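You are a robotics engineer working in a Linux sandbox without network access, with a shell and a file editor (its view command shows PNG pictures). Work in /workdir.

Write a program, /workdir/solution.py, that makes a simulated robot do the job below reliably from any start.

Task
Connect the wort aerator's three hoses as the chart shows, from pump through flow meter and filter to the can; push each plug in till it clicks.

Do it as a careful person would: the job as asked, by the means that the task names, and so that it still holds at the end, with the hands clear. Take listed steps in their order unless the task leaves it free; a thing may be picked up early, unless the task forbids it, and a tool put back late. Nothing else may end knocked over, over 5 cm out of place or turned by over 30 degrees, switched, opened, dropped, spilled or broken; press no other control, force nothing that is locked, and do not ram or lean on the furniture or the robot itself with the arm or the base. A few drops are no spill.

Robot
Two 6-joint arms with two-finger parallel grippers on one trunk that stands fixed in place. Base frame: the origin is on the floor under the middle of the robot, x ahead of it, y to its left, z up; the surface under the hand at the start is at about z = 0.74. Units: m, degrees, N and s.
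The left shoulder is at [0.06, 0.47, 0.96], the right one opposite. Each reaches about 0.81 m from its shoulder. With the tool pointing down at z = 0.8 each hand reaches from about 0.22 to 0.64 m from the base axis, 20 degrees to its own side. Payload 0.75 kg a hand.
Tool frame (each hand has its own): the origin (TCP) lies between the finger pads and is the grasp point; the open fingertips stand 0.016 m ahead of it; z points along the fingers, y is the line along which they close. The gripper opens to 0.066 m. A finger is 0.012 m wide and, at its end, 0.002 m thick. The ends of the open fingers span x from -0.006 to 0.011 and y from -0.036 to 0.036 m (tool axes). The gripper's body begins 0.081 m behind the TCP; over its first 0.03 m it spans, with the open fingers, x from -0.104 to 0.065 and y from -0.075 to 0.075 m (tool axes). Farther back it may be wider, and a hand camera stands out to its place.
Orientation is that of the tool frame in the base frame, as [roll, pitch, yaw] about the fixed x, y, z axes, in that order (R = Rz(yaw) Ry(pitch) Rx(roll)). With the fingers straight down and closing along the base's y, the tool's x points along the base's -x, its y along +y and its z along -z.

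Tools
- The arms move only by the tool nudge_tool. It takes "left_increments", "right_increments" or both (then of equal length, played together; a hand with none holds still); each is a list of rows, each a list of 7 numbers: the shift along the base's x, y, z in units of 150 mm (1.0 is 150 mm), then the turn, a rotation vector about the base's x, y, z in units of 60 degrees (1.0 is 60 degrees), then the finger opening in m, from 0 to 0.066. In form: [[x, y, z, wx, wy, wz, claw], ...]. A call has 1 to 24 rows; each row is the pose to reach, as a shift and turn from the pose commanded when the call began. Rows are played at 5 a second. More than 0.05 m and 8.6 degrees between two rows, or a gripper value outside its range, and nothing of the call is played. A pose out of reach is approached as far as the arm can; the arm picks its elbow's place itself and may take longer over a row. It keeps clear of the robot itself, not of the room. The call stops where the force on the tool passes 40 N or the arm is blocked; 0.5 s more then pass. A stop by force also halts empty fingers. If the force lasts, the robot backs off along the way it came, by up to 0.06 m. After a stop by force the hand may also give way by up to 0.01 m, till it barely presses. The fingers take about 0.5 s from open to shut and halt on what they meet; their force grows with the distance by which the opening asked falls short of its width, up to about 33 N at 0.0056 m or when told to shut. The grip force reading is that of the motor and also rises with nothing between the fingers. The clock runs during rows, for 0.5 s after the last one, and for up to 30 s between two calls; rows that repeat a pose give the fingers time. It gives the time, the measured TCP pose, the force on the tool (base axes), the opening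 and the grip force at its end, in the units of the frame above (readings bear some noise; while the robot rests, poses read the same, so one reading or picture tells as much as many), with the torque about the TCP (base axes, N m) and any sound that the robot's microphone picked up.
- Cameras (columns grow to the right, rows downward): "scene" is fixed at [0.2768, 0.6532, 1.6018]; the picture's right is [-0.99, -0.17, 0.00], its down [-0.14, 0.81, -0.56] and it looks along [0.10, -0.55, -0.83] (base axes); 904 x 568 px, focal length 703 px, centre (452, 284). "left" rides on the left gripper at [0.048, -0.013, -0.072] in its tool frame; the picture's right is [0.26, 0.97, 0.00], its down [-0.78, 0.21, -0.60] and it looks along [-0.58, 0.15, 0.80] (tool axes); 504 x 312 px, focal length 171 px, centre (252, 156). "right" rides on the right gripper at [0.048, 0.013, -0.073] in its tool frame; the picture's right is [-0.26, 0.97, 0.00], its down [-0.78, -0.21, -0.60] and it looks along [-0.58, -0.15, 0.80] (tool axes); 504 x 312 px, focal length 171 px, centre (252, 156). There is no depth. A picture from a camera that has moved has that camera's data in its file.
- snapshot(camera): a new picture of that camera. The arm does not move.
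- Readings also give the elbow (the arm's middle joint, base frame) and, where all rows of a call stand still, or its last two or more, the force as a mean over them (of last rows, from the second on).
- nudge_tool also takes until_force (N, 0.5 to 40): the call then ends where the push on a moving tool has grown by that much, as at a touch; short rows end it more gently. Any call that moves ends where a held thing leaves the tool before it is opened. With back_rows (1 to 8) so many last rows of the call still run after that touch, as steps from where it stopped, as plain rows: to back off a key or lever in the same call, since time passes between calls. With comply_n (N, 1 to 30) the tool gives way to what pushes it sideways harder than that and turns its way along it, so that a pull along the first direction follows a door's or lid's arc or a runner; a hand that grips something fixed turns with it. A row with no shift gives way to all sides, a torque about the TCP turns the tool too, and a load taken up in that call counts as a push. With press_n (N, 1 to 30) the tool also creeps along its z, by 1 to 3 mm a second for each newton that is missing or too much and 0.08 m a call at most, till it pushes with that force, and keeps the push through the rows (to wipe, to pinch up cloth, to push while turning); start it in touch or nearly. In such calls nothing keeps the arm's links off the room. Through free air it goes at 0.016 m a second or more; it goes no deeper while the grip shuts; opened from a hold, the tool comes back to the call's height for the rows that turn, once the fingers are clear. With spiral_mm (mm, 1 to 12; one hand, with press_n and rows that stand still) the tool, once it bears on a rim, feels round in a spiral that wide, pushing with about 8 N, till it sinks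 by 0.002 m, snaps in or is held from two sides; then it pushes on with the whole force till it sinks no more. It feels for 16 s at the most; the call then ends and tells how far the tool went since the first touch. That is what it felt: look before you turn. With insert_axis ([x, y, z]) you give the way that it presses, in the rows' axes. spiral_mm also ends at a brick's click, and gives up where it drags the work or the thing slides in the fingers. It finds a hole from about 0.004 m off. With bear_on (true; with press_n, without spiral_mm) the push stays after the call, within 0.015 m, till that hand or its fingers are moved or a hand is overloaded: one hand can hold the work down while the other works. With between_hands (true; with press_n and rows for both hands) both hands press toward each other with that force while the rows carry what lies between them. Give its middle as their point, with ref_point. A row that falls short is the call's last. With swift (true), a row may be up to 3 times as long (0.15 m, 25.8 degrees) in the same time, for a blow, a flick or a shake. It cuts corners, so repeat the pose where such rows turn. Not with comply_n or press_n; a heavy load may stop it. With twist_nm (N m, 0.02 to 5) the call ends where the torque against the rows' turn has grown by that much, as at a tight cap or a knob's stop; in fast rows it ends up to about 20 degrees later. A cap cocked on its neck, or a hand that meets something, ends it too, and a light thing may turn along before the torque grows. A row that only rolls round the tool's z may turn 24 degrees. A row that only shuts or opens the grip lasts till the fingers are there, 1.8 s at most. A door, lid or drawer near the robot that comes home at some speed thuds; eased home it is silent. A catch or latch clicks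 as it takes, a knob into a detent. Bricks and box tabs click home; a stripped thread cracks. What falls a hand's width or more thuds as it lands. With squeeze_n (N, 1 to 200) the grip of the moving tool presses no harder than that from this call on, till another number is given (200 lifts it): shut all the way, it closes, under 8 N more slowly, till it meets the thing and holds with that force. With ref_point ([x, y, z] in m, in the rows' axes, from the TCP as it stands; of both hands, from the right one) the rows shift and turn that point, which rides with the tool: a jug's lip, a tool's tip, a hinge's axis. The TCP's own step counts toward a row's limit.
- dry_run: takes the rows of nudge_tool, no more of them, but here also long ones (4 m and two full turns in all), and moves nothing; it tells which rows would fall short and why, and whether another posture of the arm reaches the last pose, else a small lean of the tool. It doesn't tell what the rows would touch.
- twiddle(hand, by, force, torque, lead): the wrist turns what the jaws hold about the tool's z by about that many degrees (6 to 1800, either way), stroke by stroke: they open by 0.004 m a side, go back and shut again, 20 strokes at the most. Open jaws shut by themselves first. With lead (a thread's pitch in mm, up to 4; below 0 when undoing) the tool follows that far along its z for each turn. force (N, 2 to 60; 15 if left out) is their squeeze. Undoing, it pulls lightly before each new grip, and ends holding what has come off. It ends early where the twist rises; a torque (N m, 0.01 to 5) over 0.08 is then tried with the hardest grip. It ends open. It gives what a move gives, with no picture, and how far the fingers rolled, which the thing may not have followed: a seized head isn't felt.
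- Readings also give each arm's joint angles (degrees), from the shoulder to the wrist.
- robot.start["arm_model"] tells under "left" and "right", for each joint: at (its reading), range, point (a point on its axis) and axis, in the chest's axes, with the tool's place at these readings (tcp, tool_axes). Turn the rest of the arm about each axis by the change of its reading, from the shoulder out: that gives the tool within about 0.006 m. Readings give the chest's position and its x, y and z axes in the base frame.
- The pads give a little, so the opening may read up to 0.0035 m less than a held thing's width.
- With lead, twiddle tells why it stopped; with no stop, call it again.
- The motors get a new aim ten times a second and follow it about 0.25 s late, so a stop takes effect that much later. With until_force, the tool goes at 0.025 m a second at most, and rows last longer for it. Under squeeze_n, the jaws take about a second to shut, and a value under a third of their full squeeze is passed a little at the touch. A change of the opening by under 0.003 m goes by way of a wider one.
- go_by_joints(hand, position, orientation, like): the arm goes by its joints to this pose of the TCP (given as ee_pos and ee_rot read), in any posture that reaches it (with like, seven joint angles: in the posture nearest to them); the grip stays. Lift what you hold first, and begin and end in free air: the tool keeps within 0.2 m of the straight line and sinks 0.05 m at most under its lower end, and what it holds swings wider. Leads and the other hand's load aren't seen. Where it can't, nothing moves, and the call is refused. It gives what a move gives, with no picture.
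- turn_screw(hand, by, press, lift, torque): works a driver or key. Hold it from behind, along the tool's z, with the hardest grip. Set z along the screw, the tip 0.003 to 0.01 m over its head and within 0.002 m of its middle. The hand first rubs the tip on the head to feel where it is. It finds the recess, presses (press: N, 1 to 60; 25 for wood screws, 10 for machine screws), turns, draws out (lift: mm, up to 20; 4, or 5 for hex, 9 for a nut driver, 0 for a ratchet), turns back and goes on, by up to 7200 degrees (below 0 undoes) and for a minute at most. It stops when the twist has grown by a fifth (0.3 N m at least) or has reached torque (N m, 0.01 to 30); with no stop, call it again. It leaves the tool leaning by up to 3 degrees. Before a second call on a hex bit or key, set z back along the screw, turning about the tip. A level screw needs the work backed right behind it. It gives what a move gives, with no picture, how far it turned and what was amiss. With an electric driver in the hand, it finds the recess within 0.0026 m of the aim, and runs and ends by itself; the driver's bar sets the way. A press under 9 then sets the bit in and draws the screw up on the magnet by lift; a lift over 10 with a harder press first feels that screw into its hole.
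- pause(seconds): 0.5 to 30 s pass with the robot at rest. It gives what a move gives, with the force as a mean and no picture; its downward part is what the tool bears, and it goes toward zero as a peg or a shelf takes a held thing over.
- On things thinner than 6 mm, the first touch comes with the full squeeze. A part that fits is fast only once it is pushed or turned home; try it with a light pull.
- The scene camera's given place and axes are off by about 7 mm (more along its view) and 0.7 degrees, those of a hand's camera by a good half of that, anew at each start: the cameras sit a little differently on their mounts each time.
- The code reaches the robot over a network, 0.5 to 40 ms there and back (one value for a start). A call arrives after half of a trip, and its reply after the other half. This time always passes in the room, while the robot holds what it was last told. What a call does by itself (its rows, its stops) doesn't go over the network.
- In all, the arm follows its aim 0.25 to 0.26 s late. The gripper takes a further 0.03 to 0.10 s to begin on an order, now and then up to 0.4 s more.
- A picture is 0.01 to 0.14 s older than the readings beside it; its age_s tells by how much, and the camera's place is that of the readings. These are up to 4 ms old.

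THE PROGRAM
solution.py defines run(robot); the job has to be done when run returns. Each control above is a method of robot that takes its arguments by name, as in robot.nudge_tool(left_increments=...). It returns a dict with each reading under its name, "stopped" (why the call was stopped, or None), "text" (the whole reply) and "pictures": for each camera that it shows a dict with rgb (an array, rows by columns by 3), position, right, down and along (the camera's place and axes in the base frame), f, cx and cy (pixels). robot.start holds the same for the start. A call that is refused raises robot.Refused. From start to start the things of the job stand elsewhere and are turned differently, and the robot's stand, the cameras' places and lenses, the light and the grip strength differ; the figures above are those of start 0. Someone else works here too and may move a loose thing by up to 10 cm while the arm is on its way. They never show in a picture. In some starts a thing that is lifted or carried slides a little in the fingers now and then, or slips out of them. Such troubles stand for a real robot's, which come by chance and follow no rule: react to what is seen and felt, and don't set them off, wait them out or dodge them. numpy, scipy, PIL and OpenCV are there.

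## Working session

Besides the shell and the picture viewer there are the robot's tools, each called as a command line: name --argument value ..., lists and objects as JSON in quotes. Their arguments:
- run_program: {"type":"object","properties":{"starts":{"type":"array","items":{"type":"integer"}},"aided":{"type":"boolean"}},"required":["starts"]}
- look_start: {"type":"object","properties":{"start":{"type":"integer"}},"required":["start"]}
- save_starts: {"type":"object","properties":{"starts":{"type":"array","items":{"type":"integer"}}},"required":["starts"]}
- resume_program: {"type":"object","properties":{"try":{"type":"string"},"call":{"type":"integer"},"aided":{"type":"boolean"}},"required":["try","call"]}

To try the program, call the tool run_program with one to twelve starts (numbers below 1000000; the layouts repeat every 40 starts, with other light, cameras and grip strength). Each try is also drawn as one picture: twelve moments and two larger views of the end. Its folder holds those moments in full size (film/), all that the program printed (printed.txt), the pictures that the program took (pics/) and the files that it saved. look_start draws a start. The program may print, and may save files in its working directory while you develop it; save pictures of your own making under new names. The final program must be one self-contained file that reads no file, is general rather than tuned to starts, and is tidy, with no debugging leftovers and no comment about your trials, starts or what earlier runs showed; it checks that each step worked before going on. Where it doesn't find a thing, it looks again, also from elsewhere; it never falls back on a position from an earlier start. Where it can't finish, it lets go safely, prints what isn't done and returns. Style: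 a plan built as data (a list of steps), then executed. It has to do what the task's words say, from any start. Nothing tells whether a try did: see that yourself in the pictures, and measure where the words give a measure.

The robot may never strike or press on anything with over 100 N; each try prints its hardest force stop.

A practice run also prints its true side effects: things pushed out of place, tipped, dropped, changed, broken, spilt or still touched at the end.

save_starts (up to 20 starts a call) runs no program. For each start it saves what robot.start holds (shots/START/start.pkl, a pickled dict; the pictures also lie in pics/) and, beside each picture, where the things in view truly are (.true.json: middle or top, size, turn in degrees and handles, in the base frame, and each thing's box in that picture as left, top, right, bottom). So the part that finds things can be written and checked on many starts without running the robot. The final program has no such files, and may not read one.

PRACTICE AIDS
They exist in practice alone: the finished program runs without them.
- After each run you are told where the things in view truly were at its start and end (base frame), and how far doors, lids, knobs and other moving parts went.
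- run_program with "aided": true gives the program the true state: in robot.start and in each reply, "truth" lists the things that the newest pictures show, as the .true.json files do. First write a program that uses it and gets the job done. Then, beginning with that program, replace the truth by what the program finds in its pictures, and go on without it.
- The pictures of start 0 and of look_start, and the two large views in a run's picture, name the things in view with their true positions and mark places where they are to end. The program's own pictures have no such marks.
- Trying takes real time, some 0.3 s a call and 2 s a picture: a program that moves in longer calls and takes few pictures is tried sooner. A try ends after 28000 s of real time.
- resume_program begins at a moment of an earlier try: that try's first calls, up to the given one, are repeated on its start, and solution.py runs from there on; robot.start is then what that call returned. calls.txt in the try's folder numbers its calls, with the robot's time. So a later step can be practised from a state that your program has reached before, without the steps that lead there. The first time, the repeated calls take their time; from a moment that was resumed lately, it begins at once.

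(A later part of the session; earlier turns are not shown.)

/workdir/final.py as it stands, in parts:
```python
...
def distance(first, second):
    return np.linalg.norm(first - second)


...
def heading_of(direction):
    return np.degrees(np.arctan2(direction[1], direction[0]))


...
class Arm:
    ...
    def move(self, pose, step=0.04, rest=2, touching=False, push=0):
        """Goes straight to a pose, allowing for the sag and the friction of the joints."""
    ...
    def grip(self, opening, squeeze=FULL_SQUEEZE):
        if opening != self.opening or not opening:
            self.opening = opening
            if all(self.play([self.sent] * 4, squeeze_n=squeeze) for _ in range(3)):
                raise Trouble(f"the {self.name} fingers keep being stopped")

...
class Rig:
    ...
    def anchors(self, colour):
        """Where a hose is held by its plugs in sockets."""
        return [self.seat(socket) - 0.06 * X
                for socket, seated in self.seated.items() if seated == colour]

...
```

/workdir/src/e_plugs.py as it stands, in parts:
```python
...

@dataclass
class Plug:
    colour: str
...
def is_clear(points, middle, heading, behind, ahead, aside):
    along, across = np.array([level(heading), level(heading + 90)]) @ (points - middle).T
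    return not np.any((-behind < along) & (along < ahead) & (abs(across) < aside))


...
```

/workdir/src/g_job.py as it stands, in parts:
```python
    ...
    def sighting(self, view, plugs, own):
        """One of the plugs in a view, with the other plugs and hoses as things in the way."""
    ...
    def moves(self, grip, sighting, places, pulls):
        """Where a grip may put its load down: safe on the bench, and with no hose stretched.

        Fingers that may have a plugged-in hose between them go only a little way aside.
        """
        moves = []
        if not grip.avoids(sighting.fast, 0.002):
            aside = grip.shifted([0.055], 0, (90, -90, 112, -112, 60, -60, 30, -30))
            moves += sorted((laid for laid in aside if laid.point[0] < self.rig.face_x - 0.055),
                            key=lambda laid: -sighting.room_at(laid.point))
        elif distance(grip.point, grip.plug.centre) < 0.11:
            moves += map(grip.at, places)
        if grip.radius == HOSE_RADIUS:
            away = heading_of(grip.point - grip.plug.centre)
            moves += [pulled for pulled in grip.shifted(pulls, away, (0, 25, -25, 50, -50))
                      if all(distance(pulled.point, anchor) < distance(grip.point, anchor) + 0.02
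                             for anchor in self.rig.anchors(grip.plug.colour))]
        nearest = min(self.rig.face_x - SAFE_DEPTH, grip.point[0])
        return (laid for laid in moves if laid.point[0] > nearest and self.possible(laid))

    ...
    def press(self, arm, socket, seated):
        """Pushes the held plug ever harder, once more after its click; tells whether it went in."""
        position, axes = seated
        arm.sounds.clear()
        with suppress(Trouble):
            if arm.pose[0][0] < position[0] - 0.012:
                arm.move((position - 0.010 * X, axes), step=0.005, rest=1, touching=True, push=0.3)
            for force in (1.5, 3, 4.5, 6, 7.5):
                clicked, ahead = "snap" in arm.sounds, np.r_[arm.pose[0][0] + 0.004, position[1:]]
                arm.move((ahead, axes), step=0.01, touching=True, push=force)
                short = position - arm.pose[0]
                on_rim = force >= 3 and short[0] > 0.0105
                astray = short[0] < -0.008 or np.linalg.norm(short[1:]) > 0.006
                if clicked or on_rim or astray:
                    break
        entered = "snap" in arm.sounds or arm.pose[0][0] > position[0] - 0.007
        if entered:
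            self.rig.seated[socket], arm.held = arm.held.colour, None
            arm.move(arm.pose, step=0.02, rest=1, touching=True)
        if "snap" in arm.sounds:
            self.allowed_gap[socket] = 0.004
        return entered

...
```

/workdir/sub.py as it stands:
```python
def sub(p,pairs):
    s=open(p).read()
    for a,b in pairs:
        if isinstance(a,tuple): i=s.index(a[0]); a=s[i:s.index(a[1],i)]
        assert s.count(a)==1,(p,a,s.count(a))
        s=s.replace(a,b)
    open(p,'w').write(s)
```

View /workdir/view/a.png

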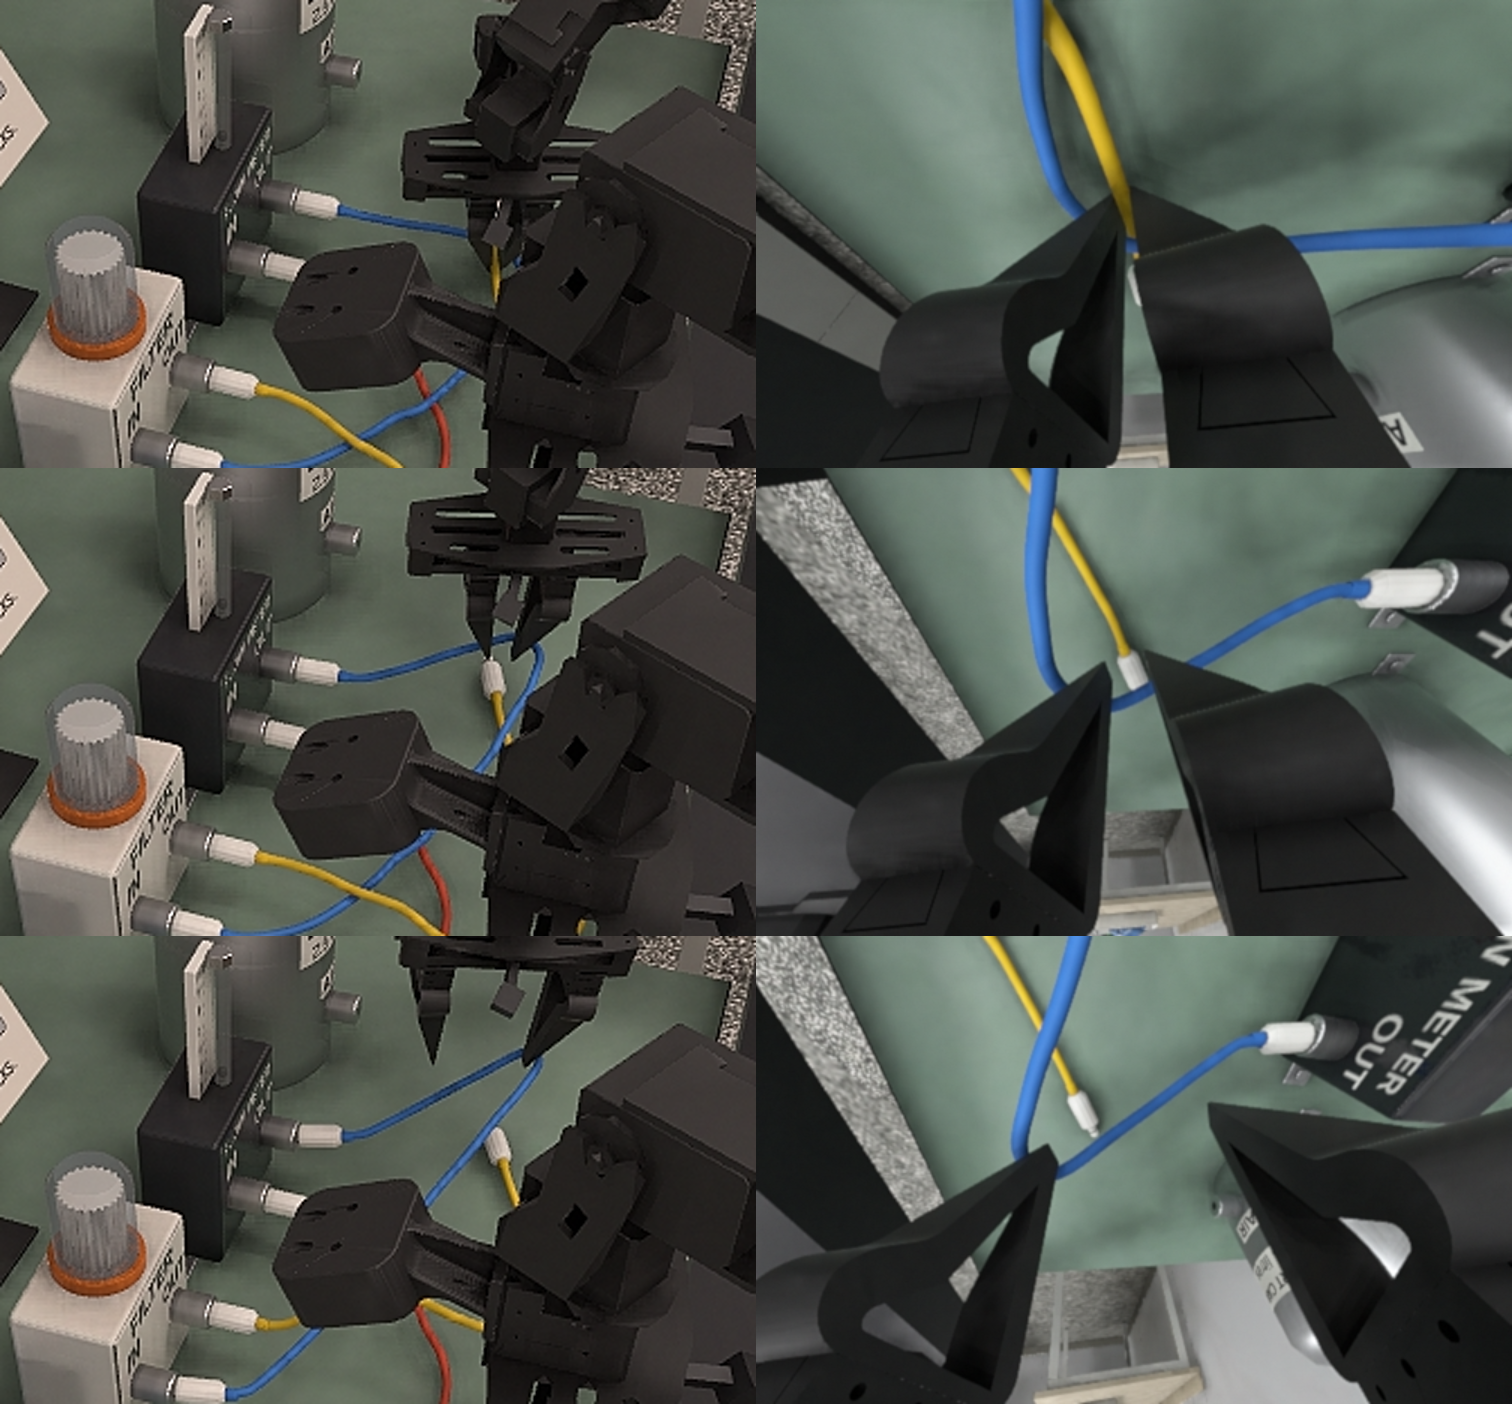

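```bash
cd /workdir && python - <<'E'
from sub import sub
sub('src/g_job.py',[
('''                arm.move((ahead, axes), step=0.01, touching=True, push=force)
''','''                arm.move((ahead, axes), step=0.01, touching=True, push=2 if clicked else force)
'''),
('''        """Pushes the held plug ever harder, once more after its click; tells whether it went in."""
''','''        """Pushes the held plug ever harder, and lightly after its click; tells if it went in."""
'''),
('''                             for anchor in self.rig.anchors(grip.plug.colour))]
''','''                             for anchor in self.rig.anchors(grip.plug.colour))]
            moves = [laid for laid in moves if not crosses(sighting.fast, grip.point, laid.point)]
'''),
('''        Fingers that may have a plugged-in hose between them go only a little way aside.
''','''        Fingers that may have a plugged-in hose between them go only a little way aside. Those
        that hold a hose never cross a plugged-in one: it would be lifted and wrap round them.
'''),
])
sub('src/e_plugs.py',[
('''@dataclass
class Grip:''','''def crosses(points, start, end):
    return not is_clear(points, start, heading_of(end - start), 0, distance(start, end), 0.006)


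@dataclass
class Grip:'''),
])
E
sh build.sh; awk 'length>100' final.py; grep -n "def moves" -A24 src/g_job.py
```

```text
199:    def moves(self, grip, sighting, places, pulls):
200-        """Where a grip may put its load down: safe on the bench, and with no hose stretched.
201-
202-        Fingers that may have a plugged-in hose between them go only a little way aside. Those
203-        that hold a hose never cross a plugged-in one: it would be lifted and wrap round them.
204-        """
205-        moves = []
206-        if not grip.avoids(sighting.fast, 0.002):
207-            aside = grip.shifted([0.055], 0, (90, -90, 112, -112, 60, -60, 30, -30))
208-            moves += sorted((laid for laid in aside if laid.point[0] < self.rig.face_x - 0.055),
209-                            key=lambda laid: -sighting.room_at(laid.point))
210-        elif distance(grip.point, grip.plug.centre) < 0.11:
211-            moves += map(grip.at, places)
212-        if grip.radius == HOSE_RADIUS:
213-            away = heading_of(grip.point - grip.plug.centre)
214-            moves += [pulled for pulled in grip.shifted(pulls, away, (0, 25, -25, 50, -50))
215-                      if all(distance(pulled.point, anchor) < distance(grip.point, anchor) + 0.02
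216-                             for anchor in self.rig.anchors(grip.plug.colour))]
217-            moves = [laid for laid in moves if not crosses(sighting.fast, grip.point, laid.point)]
218-        nearest = min(self.rig.face_x - SAFE_DEPTH, grip.point[0])
219-        return (laid for laid in moves if laid.point[0] > nearest and self.possible(laid))
220-
221-    def shift(self, socket, sighting, seen=True):
222-        """Moves a plug that cannot be picked up properly where it lies, if there is a way."""
223-        grips = self.rough_grips(socket, sighting, seen)
```

run_program --starts '[151,150,191,152,154,155,156,160,161,162,164,165]'

```text
start 151: the program ran to its end; ended at 453 s after 269 calls; force stops 0; side effects: none; picture: runs/053_start151/film.png
truly, at the start (base frame, m): yellow hose middle [0.328, 0.206, 0.744]; hose plug middle [0.341, 0.467, 0.748], turned 179.0 degrees; hose plug middle [0.339, -0.056, 0.748], turned 1.0 degrees; red hose middle [0.41, 0.093, 0.744]; hose plug middle [0.374, 0.352, 0.748], turned -170.0 degrees; hose plug middle [0.469, -0.162, 0.748], turned 11.0 degrees; blue hose middle [0.355, 0.091, 0.744]; hose plug middle [0.308, 0.347, 0.748], turned -42.0 degrees; hose plug middle [0.425, -0.162, 0.748], turned 13.0 degrees
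truly, at the end (base frame, m): yellow hose middle [0.348, -0.066, 0.768]; hose plug middle [0.456, 0.105, 0.79], turned 91.0 degrees; hose plug middle [0.456, -0.24, 0.79], turned -96.0 degrees; red hose middle [0.346, 0.155, 0.763]; hose plug middle [0.456, 0.32, 0.79], turned 90.0 degrees; hose plug middle [0.455, -0.01, 0.79], turned 89.0 degrees; blue hose middle [0.333, 0.042, 0.763]; hose plug middle [0.456, 0.175, 0.79], turned -87.0 degrees; hose plug middle [0.456, -0.08, 0.79], turned 58.0 degrees
  brush: t=342 can AIR
END t=453 6 snaps 6 pics 48 cpu 49

start 150: the program ran to its end; ended at 553 s after 321 calls; force stops 0; side effects: none; picture: runs/053_start150/film.png
truly, at the start (base frame, m): yellow hose middle [0.374, 0.165, 0.744]; hose plug middle [0.422, 0.422, 0.748], turned 171.0 degrees; hose plug middle [0.349, -0.096, 0.748], turned -7.0 degrees; red hose middle [0.433, 0.097, 0.744]; hose plug middle [0.447, 0.359, 0.748], turned 179.0 degrees; hose plug middle [0.44, -0.164, 0.748], turned 0.0 degrees; blue hose middle [0.472, -0.013, 0.744]; hose plug middle [0.503, 0.247, 0.748], turned 175.0 degrees; hose plug middle [0.463, -0.275, 0.748], turned -4.0 degrees
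truly, at the end (base frame, m): yellow hose middle [0.447, -0.066, 0.768]; hose plug middle [0.556, 0.105, 0.79], turned 65.0 degrees; hose plug middle [0.556, -0.24, 0.79], turned -90.0 degrees; red hose middle [0.432, 0.047, 0.762]; hose plug middle [0.556, 0.175, 0.79], turned -84.0 degrees; hose plug middle [0.556, -0.08, 0.79], turned 95.0 degrees; blue hose middle [0.446, 0.156, 0.763]; hose plug middle [0.556, 0.32, 0.79], turned 86.0 degrees; hose plug middle [0.556, -0.01, 0.79], turned -90.0 degrees
plug into meter IN: the right fingers shut on 4.6 mm
   ! 202.2 left None stopped in row 2 (left hand): the held thing left the tool o21
plug into meter IN: the left fingers shut on 0.4 mm
END t=553 6 snaps 6 pics 52 cpu 57

start 191: the program ran to its end; ended at 792 s after 441 calls; force stops 1, the hardest at 40 N; side effects: none; picture: runs/053_start191/film.png
truly, at the start (base frame, m): yellow hose middle [0.328, 0.206, 0.744]; hose plug middle [0.341, 0.467, 0.748], turned 179.0 degrees; hose plug middle [0.339, -0.056, 0.748], turned 1.0 degrees; red hose middle [0.41, 0.093, 0.744]; hose plug middle [0.374, 0.352, 0.748], turned -170.0 degrees; hose plug middle [0.469, -0.162, 0.748], turned 11.0 degrees; blue hose middle [0.355, 0.091, 0.744]; hose plug middle [0.308, 0.347, 0.748], turned -42.0 degrees; hose plug middle [0.425, -0.162, 0.748], turned 13.0 degrees; hose chart middle [0.691, 0.189, 0.898], turned -93.0 degrees
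truly, at the end (base frame, m): yellow hose middle [0.384, 0.247, 0.777]; hose plug middle [0.456, 0.105, 0.79], turned -37.0 degrees; hose plug middle [0.294, 0.196, 0.748], turned 164.0 degrees; red hose middle [0.346, 0.153, 0.763]; hose plug middle [0.456, 0.32, 0.79], turned 90.0 degrees; hose plug middle [0.456, -0.01, 0.79], turned 88.0 degrees; blue hose middle [0.331, 0.047, 0.763]; hose plug middle [0.456, 0.175, 0.79], turned -70.0 degrees; hose plug middle [0.456, -0.08, 0.79], turned 174.0 degrees
   ! 346.5 left None stopped in row 1 (left hand): force at 40 N o19
  draw out: t=442
  draw out: t=529
plug into can AIR: the yellow plug lies where neither hand can take it
  draw out: t=547
plug into can AIR: the yellow plug lies where neither hand can take it
  draw out: t=565
plug into can AIR: the yellow plug lies where neither hand can take it
  draw out: t=581
plug into can AIR: the yellow plug lies where neither hand can take it
  draw out: t=600
plug into can AIR: the yellow plug lies where neither hand can take it
plug into can AIR: the left arm has no clear way
  draw out: t=689
plug into can AIR: the yellow plug lies where neither hand can take it
  draw out: t=706
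plug into can AIR: the yellow plug lies where neither hand can take it
  draw out: t=725
plug into can AIR: the yellow plug lies where neither hand can take it
  draw out: t=741
plug into can AIR: the yellow plug lies where neither hand can take it
  draw out: t=759
plug into can AIR: the yellow plug lies where neither hand can take it
  draw out: t=787
plug into can AIR: the yellow plug lies where neither hand can take it
Not done: plug into can AIR; check pump OUT again; check meter IN again; check meter OUT again; check filter IN again; check filte
END t=792 5 snaps 5 pics 99 cpu 154

start 152: the program ran to its end; ended at 422 s after 258 calls; force stops 0; side effects: none; picture: runs/053_start152/film.png
truly, at the start (base frame, m): yellow hose middle [0.275, 0.027, 0.744]; hose plug middle [0.277, 0.289, 0.748], turned -179.0 degrees; hose plug middle [0.296, -0.234, 0.748], turned 3.0 degrees; red hose middle [0.409, -0.076, 0.744]; hose plug middle [0.48, 0.176, 0.748], turned 166.0 degrees; hose plug middle [0.361, -0.334, 0.748], turned -12.0 degrees; blue hose middle [0.494, 0.034, 0.744]; hose plug middle [0.491, 0.296, 0.748], turned -178.0 degrees; hose plug middle [0.519, -0.226, 0.748], turned 3.0 degrees
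truly, at the end (base frame, m): yellow hose middle [0.397, -0.116, 0.769]; hose plug middle [0.506, 0.055, 0.79], turned -82.0 degrees; hose plug middle [0.506, -0.29, 0.79], turned -105.0 degrees; red hose middle [0.382, -0.005, 0.761]; hose plug middle [0.506, 0.125, 0.79], turned -86.0 degrees; hose plug middle [0.506, -0.13, 0.79], turned 96.0 degrees; blue hose middle [0.395, 0.105, 0.767]; hose plug middle [0.506, 0.27, 0.79], turned 90.0 degrees; hose plug middle [0.506, -0.06, 0.79], turned 90.0 degrees
END t=422 6 snaps 6 pics 45 cpu 43

start 154: the program ran to its end; ended at 408 s after 242 calls; force stops 0; side effects: none; picture: runs/053_start154/film.png
truly, at the start (base frame, m): yellow hose middle [0.403, 0.245, 0.744]; hose plug middle [0.458, 0.501, 0.748], turned 167.0 degrees; hose plug middle [0.375, -0.016, 0.748], turned 176.0 degrees; red hose middle [0.417, 0.104, 0.744]; hose plug middle [0.463, 0.362, 0.748], turned 172.0 degrees; hose plug middle [0.386, -0.157, 0.748], turned -9.0 degrees; blue hose middle [0.282, 0.117, 0.744]; hose plug middle [0.276, 0.379, 0.748], turned -177.0 degrees; hose plug middle [0.31, -0.143, 0.748], turned 4.0 degrees; hose chart middle [0.731, 0.245, 0.898], turned -106.0 degrees
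truly, at the end (base frame, m): yellow hose middle [0.381, 0.098, 0.762]; hose plug middle [0.506, 0.225, 0.79], turned 88.0 degrees; hose plug middle [0.506, -0.03, 0.79], turned 90.0 degrees; red hose middle [0.396, 0.205, 0.762]; hose plug middle [0.506, 0.37, 0.79], turned 88.0 degrees; hose plug middle [0.506, 0.04, 0.79], turned -125.0 degrees; blue hose middle [0.398, -0.016, 0.767]; hose plug middle [0.506, 0.155, 0.79], turned 79.0 degrees; hose plug middle [0.506, -0.19, 0.79], turned -91.0 degrees
END t=408 6 snaps 6 pics 44 cpu 43

start 155: the program ran to its end; ended at 531 s after 321 calls; force stops 0; side effects: none; picture: runs/053_start155/film.png
truly, at the start (base frame, m): yellow hose middle [0.342, 0.08, 0.744]; hose plug middle [0.302, 0.339, 0.748], turned -172.0 degrees; hose plug middle [0.402, -0.175, 0.748], turned 9.0 degrees; red hose middle [0.295, -0.028, 0.745]; hose plug middle [0.373, 0.216, 0.748], turned 163.0 degrees; hose plug middle [0.275, -0.284, 0.748], turned -7.0 degrees; blue hose middle [0.443, -0.036, 0.744]; hose plug middle [0.42, 0.224, 0.748], turned -173.0 degrees; hose plug middle [0.487, -0.294, 0.748], turned 8.0 degrees
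truly, at the end (base frame, m): yellow hose middle [0.343, -0.087, 0.763]; hose plug middle [0.456, 0.075, 0.79], turned -88.0 degrees; hose plug middle [0.456, -0.18, 0.79], turned 92.0 degrees; red hose middle [0.351, -0.154, 0.768]; hose plug middle [0.456, 0.005, 0.79], turned 84.0 degrees; hose plug middle [0.456, -0.34, 0.79], turned -89.0 degrees; blue hose middle [0.349, 0.065, 0.762]; hose plug middle [0.456, 0.22, 0.79], turned 88.0 degrees; hose plug middle [0.456, -0.11, 0.79], turned 90.0 degrees; funnel lid middle [0.305, 0.65, 0.752], turned -90.0 degrees; gasket ring middle [0.435, 0.598, 0.755], turned -90.0 degrees
  brush: t=337 filter OUT
  push_on: t=476 pump OUT 2.6
END t=531 6 snaps 6 pics 51 cpu 54

start 156: the program ran to its end; ended at 492 s after 299 calls; force stops 0; side effects: none; picture: runs/053_start156/film.png
truly, at the start (base frame, m): yellow hose middle [0.253, 0.092, 0.744]; hose plug middle [0.261, 0.353, 0.748], turned 180.0 degrees; hose plug middle [0.267, -0.17, 0.748], turned 2.0 degrees; red hose middle [0.367, 0.071, 0.744]; hose plug middle [0.343, 0.326, 0.748], turned -7.0 degrees; hose plug middle [0.429, -0.181, 0.748], turned 4.0 degrees; blue hose middle [0.349, 0.007, 0.746]; hose plug middle [0.376, 0.263, 0.748], turned 177.0 degrees; hose plug middle [0.375, -0.25, 0.748], turned 3.0 degrees; hose chart middle [0.711, 0.099, 0.898], turned -99.0 degrees
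truly, at the end (base frame, m): yellow hose middle [0.348, -0.066, 0.767]; hose plug middle [0.456, 0.105, 0.79], turned -79.0 degrees; hose plug middle [0.456, -0.24, 0.79], turned -91.0 degrees; red hose middle [0.346, 0.156, 0.762]; hose plug middle [0.456, 0.32, 0.79], turned 88.0 degrees; hose plug middle [0.456, -0.01, 0.789], turned -104.0 degrees; blue hose middle [0.332, 0.046, 0.762]; hose plug middle [0.456, 0.175, 0.79], turned -88.0 degrees; hose plug middle [0.456, -0.08, 0.79], turned 108.0 degrees
END t=492 6 snaps 6 pics 49 cpu 49

start 160: the program ran to its end; ended at 419 s after 253 calls; force stops 0; side effects: none; picture: runs/053_start160/film.png
truly, at the start (base frame, m): yellow hose middle [0.369, 0.141, 0.744]; hose plug middle [0.38, 0.403, 0.748], turned 179.0 degrees; hose plug middle [0.381, -0.12, 0.748], turned 1.0 degrees; red hose middle [0.287, 0.09, 0.744]; hose plug middle [0.312, 0.35, 0.748], turned 176.0 degrees; hose plug middle [0.284, -0.172, 0.748], turned -2.0 degrees; blue hose middle [0.428, 0.067, 0.744]; hose plug middle [0.405, 0.328, 0.748], turned -173.0 degrees; hose plug middle [0.473, -0.19, 0.748], turned 8.0 degrees; hose chart middle [0.705, 0.074, 0.898], turned -98.0 degrees
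truly, at the end (base frame, m): yellow hose middle [0.381, 0.047, 0.763]; hose plug middle [0.506, 0.175, 0.79], turned -89.0 degrees; hose plug middle [0.506, -0.08, 0.79], turned -73.0 degrees; red hose middle [0.398, -0.065, 0.769]; hose plug middle [0.506, 0.105, 0.79], turned 90.0 degrees; hose plug middle [0.506, -0.24, 0.79], turned -92.0 degrees; blue hose middle [0.396, 0.154, 0.762]; hose plug middle [0.506, 0.32, 0.789], turned 79.0 degrees; hose plug middle [0.506, -0.01, 0.79], turned -97.0 degrees
END t=419 6 snaps 6 pics 45 cpu 44

start 161: the program ran to its end; ended at 442 s after 271 calls; force stops 0; side effects: none; picture: runs/053_start161/film.png
truly, at the start (base frame, m): yellow hose middle [0.331, 0.196, 0.746]; hose plug middle [0.339, 0.44, 0.748], turned -5.0 degrees; hose plug middle [0.458, -0.006, 0.748], turned -122.0 degrees; red hose middle [0.417, 0.008, 0.745]; hose plug middle [0.382, 0.266, 0.748], turned -13.0 degrees; hose plug middle [0.483, -0.244, 0.748], turned -169.0 degrees; blue hose middle [0.371, 0.02, 0.744]; hose plug middle [0.445, 0.263, 0.748], turned 166.0 degrees; hose plug middle [0.366, -0.233, 0.748], turned -4.0 degrees; hose chart middle [0.725, 0.152, 0.898], turned -90.0 degrees
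truly, at the end (base frame, m): yellow hose middle [0.407, 0.096, 0.777]; hose plug middle [0.506, 0.225, 0.79], turned 92.0 degrees; hose plug middle [0.506, -0.03, 0.79], turned 91.0 degrees; red hose middle [0.399, 0.189, 0.765]; hose plug middle [0.506, 0.37, 0.79], turned 89.0 degrees; hose plug middle [0.506, 0.04, 0.79], turned -105.0 degrees; blue hose middle [0.405, -0.003, 0.763]; hose plug middle [0.506, 0.155, 0.79], turned 89.0 degrees
END t=442 6 snaps 6 pics 47 cpu 44

start 162: the program ran to its end; ended at 395 s after 236 calls; force stops 0; side effects: none; picture: runs/053_start162/film.png
truly, at the start (base frame, m): yellow hose middle [0.414, 0.05, 0.744]; hose plug middle [0.396, 0.312, 0.748], turned -174.0 degrees; hose plug middle [0.455, -0.208, 0.748], turned 7.0 degrees; red hose middle [0.364, -0.002, 0.744]; hose plug middle [0.359, 0.259, 0.748], turned -177.0 degrees; hose plug middle [0.39, -0.263, 0.748], turned 4.0 degrees; blue hose middle [0.277, 0.041, 0.744]; hose plug middle [0.307, 0.301, 0.748], turned 175.0 degrees; hose plug middle [0.27, -0.22, 0.748], turned -4.0 degrees; hose chart middle [0.773, 0.085, 0.898], turned -107.0 degrees
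truly, at the end (base frame, m): yellow hose middle [0.395, 0.105, 0.763]; hose plug middle [0.506, 0.27, 0.79], turned 90.0 degrees; hose plug middle [0.506, -0.06, 0.79], turned -97.0 degrees; red hose middle [0.382, -0.004, 0.762]; hose plug middle [0.506, 0.125, 0.79], turned -86.0 degrees; hose plug middle [0.506, -0.13, 0.79], turned 96.0 degrees; blue hose middle [0.398, -0.116, 0.768]; hose plug middle [0.506, 0.055, 0.79], turned 81.0 degrees; hose plug middle [0.506, -0.29, 0.79], turned 163.0 degrees
END t=395 6 snaps 6 pics 44 cpu 43

start 164: the program ran to its end; ended at 431 s after 254 calls; force stops 0; side effects: none; picture: runs/053_start164/film.png
truly, at the start (base frame, m): yellow hose middle [0.473, 0.016, 0.744]; hose plug middle [0.444, 0.274, 0.748], turned -165.0 degrees; hose plug middle [0.521, -0.241, 0.748], turned 8.0 degrees; red hose middle [0.365, -0.06, 0.744]; hose plug middle [0.293, 0.191, 0.748], turned -158.0 degrees; hose plug middle [0.429, -0.312, 0.748], turned 2.0 degrees; blue hose middle [0.39, -0.15, 0.747]; hose plug middle [0.484, 0.086, 0.748], turned 172.0 degrees; hose plug middle [0.361, -0.403, 0.748], turned -5.0 degrees
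truly, at the end (base frame, m): yellow hose middle [0.445, 0.007, 0.763]; hose plug middle [0.556, 0.17, 0.79], turned 88.0 degrees; hose plug middle [0.556, -0.16, 0.79], turned -96.0 degrees; red hose middle [0.448, -0.215, 0.768]; hose plug middle [0.556, -0.045, 0.79], turned -91.0 degrees; hose plug middle [0.556, -0.39, 0.789], turned -134.0 degrees; blue hose middle [0.432, -0.105, 0.762]; hose plug middle [0.556, 0.025, 0.79], turned -132.0 degrees; hose plug middle [0.556, -0.23, 0.79], turned 92.0 degrees; funnel lid middle [0.405, 0.6, 0.752], turned -90.0 degrees
END t=430 6 snaps 6 pics 46 cpu 44

start 165: the program ran to its end; ended at 488 s after 288 calls; force stops 0; side effects: none; picture: runs/053_start165/film.png
truly, at the start (base frame, m): yellow hose middle [0.27, 0.187, 0.745]; hose plug middle [0.292, 0.448, 0.748], turned -2.0 degrees; hose plug middle [0.268, -0.074, 0.748], turned -175.0 degrees; red hose middle [0.385, 0.219, 0.744]; hose plug middle [0.409, 0.48, 0.748], turned 176.0 degrees; hose plug middle [0.383, -0.043, 0.748], turned -2.0 degrees; blue hose middle [0.271, 0.068, 0.744]; hose plug middle [0.223, 0.324, 0.748], turned -168.0 degrees; hose plug middle [0.344, -0.182, 0.748], turned 11.0 degrees
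truly, at the end (base frame, m): yellow hose middle [0.353, -0.004, 0.766]; hose plug middle [0.456, 0.155, 0.79], turned -87.0 degrees; hose plug middle [0.456, -0.19, 0.79], turned -91.0 degrees; red hose middle [0.346, 0.206, 0.761]; hose plug middle [0.456, 0.37, 0.79], turned 87.0 degrees; hose plug middle [0.456, 0.04, 0.79], turned 95.0 degrees; blue hose middle [0.346, 0.06, 0.764]; hose plug middle [0.456, 0.225, 0.79], turned 88.0 degrees; hose plug middle [0.456, -0.03, 0.79], turned 98.0 degrees
  held:  [-10.5   0.2   6. ] pitch 1.0
END t=488 6 snaps 6 pics 47 cpu 47
```

```bash
cd /workdir && ls src && wc -l src/* && cat runs/053_start191/dev.txt | tail -120
```

```text
a_head.py
b_arm.py
c_view.py
d_rig.py
e_plugs.py
f_job.py
g_job.py
  143 src/a_head.py
  174 src/b_arm.py
  150 src/c_view.py
  148 src/d_rig.py
  290 src/e_plugs.py
  117 src/f_job.py
  461 src/g_job.py
 1483 total
pump OUT red t=62
  gentle w 17.7 F 5.0
  zs [20.7  0.6  0.9  1.1  0.7]
  take t=90 left r8 [-91.2  29.8] h100 t32 r0 o30 off [0.6 0.8 0.7] w 14.7 F 33
  held [-0.4  0.   1. ] pitch -0.0
  press t=112 True ['snap'] [-10.6   1.8  -0.7] [-7.2  0.8 -0.6] [-3.   1.2 -0.5] [ 0.8  1.3 -0.3] [ 1.8  1.3 -0.6] [ 1.6  1.1 -0.5]
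  gap -1.0
meter IN red t=118
  gentle w 14.8 F 7.9
  zs [18.8 17.4 18.2  7.   3.2  3.2  2.9  2.9  2.9]
  take t=146 right r8 [ -19.2 -410.1] h-67 t32 r18 o23 off [-0.7  0.1  2.9] w 14.3 F 33
  held [-0.8  0.   0.4] pitch 0.9
  press t=170 True ['snap'] [-11.5  -0.1   1.4] [-6.3 -0.3  0.3] [-4.1  0.1  0. ] [-0.9 -0.2 -0.1] [ 0.1 -0.2  0.2] [ 0.1 -0.4  0.5]
  gap -0.1
meter OUT blue t=175
  gentle w 14.9 F 8.4
  zs [20.3  1.8  1.9  2.4  2.3  2.2]
  take t=196 right r8 [ -40.8 -478.7] h-72 t32 r0 o30 off [1.4 1.5 2.2] w 14.8 F 33
  held [-0.1  0.2 -0.2] pitch 0.0
  press t=218 True ['snap'] [-10.8  -0.2  -0.9] [-6.9 -0.4 -0.6] [-4.9 -0.6 -0.9] [-2.8 -0.8 -1.1] [ 0.3 -0.8 -1.2] [ 0.6 -0.4 -1. ] [ 0.5 -0.3 -0.8]
  gap -0.0
filter IN blue t=224
  shift: t=239 filter IN [-156.2   26.6] h109 True
  gentle w 18.4 F 4.1
  zs [20.3 20.4 20.3 -0.7 -0.7 -0.6 -0.6]
  take t=267 left r8 [-155.    23.3] h109 t10 r0 o30 off [-0.8  1.7 -0.6] w 14.5 F 33
  set down [-70.9 -68.4] h75
  gentle w 14.9 F 8.3
  zs [20.7  0.9  0.8  0.9  0.7]
  take t=296 left r8 [-69.3 -66.7] h62 t32 r0 o30 off [ 0.4 -0.4  0.7] w 14.5 F 33
  held [-0.7  0.   0.5] pitch -0.7
  press t=315 True ['snap'] [-10.8   0.   -1.6] [-6.7  0.6 -1. ] [-3.6  0.6 -1. ] [ 0.9  0.9 -1.2] [ 1.2  0.6 -1.2] [ 1.   0.5 -1.2]
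  gap -0.3
filter OUT yellow t=321
  gentle w 26.8 F 6.3
  gentle w 15.2 F 14.5
   ! 346.5 left None stopped in row 1 (left hand): force at 40 N o19
  zs [21.3 19.8 21.8  0.7  0.9  0.9  1.1  1.2  1.2]
  take t=349 left r8 [-125.5  144.1] h90 t32 r0 o30 off [0.4 1.  1.2] w 14.4 F 33
  held [-0.8  0.1 -0.2] pitch -0.2
  press t=370 True ['snap'] [-9.1  0.4 -0.2] [-5.4  0.7 -0.5] [-3.3  1.  -0.7] [ 0.3  1.2 -0.6] [ 1.8  0.8 -0.6] [ 1.5  0.6 -0.5]
  gap -1.4
can AIR yellow t=376
  shift: t=388 can AIR [-126.8 -397.2] h-88 True
  gentle w 4.9 F 7.4
  zs [19.8 19.5  1.3  0.5 -0.9 -0.9 -0.9]
  take t=408 left r3 [-126.3 -337.3] h-107 t10 r0 o24 off [-0.3  1.2 -0.9] w 4.1 F 33
  set down [-159.5 -264.5] h-107
  shift: t=431 can AIR [-160.6 -325.6] h-82 True
  draw out: t=442
  shift: t=442 can AIR [-155.6 -339.6] h-81 False None
  gentle w 5.0 F 8.5
  zs [20.3  0.1  0.   0.1  0.1]
  take t=460 right r3 [-161.3 -300. ] h98 t10 r0 o24 off [-2.1  1.7  0.1] w 3.7 F 33
  set down [-172.9 -220.9] h98
  shift: t=480 can AIR [-168.4 -250.9] h-70 True
  gentle w 5.0 F 8.6
  zs [22.2 20.8  1.1  0.9 -0.2 -0.3 -0.2]
  take t=498 left r3 [-203.3 -158. ] h-67 t10 r0 o24 off [-0.7  2.3 -0.2] w 4.5 F 33
  set down [-164.   -88.3] h-67
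  shift: t=519 can AIR [-172.  -184.5] h-79 True
  draw out: t=529
  shift: t=529 can AIR [  12.  -252.9] h-30 False None
plug into can AIR: the yellow plug lies where neither hand can take it
  shift: t=537 can AIR [-172.1 -184.8] h-78 True
  draw out: t=547
  shift: t=547 can AIR [   4.8 -257.4] h-40 False None
plug into can AIR: the yellow plug lies where neither hand can take it
  shift: t=555 can AIR [-171.7 -185.3] h-78 True
  draw out: t=565
  shift: t=565 can AIR [  14.7 -251.6] h-27 False None
plug into can AIR: the yellow plug lies where neither hand can take it
  shift: t=573 can AIR [-172. -185.] h-79 True
  draw out: t=581
  shift: t=581 can AIR [   4.7 -257.5] h-41 False None
plug into can AIR: the yellow plug lies where neither hand can take it
  shift: t=589 can AIR [-172.  -184.9] h-78 True
  draw out: t=600
  shift: t=600 can AIR [   0.9 -259.4] h-46 False None
plug into can AIR: the yellow plug lies where neither hand can take it
  shift: t=609 can AIR [-172.2 -184.9] h-78 True
  gentle w 4.9 F 9.2
  zs [18.6 20.5 20.5 -0.8 -0.9 -0.8 -0.6]
  take t=630 left r3 [-183.5 -105.9] h-105 t10 r0 o24 off [-1.7  2.8 -0.6] w 4.2 F 33
  set down [-130.2  -46.3] h-105
  shift: t=664 can AIR [-170.3 -115.6] h-108 True
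plug into can AIR: the left arm has no clear way
  shift: t=679 can AIR [-170.2 -115.3] h-108 True
  draw out: t=689
  shift: t=689 can AIR [  -8.2 -258.1] h-54 False None
plug into can AIR: the yellow plug lies where neither hand can take it
  shift: t=698 can AIR [-169.6 -115. ] h-106 True
  draw out: t=706
  shift: t=706 can AIR [  10.9 -254.7] h-34 False None
plug into can AIR: the yellow plug lies where neither hand can take it
  shift: t=714 can AIR [-170.5 -115.4] h-108 True
  draw out: t=725
  shift: t=725 can AIR [  -1.7 -258.1] h-48 False None
plug into can AIR: the yellow plug lies where neither hand can take it
  shift: t=733 can AIR [-169.8 -114.8] h-107 True
  draw out: t=741
  shift: t=741 can AIR [  12.7 -249.7] h-27 False None
plug into can AIR: the yellow plug lies where neither hand can take it
  shift: t=749 can AIR [-170.3 -114.8] h-107 True
  draw out: t=759
  shift: t=759 can AIR [   0.6 -257.8] h-47 False None
plug into can AIR: the yellow plug lies where neither hand can take it
  shift: t=776 can AIR [-170.1 -115.8] h-107 True
  draw out: t=787
  shift: t=787 can AIR [  14.  -252.8] h-30 False None
plug into can AIR: the yellow plug lies where neither hand can take it
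Not done: plug into can AIR; check pump OUT again; check meter IN again; check meter OUT again; check filter IN again; check filter OUT again; check can AIR again
END t=792 5 snaps 5 pics 99 cpu 154
```

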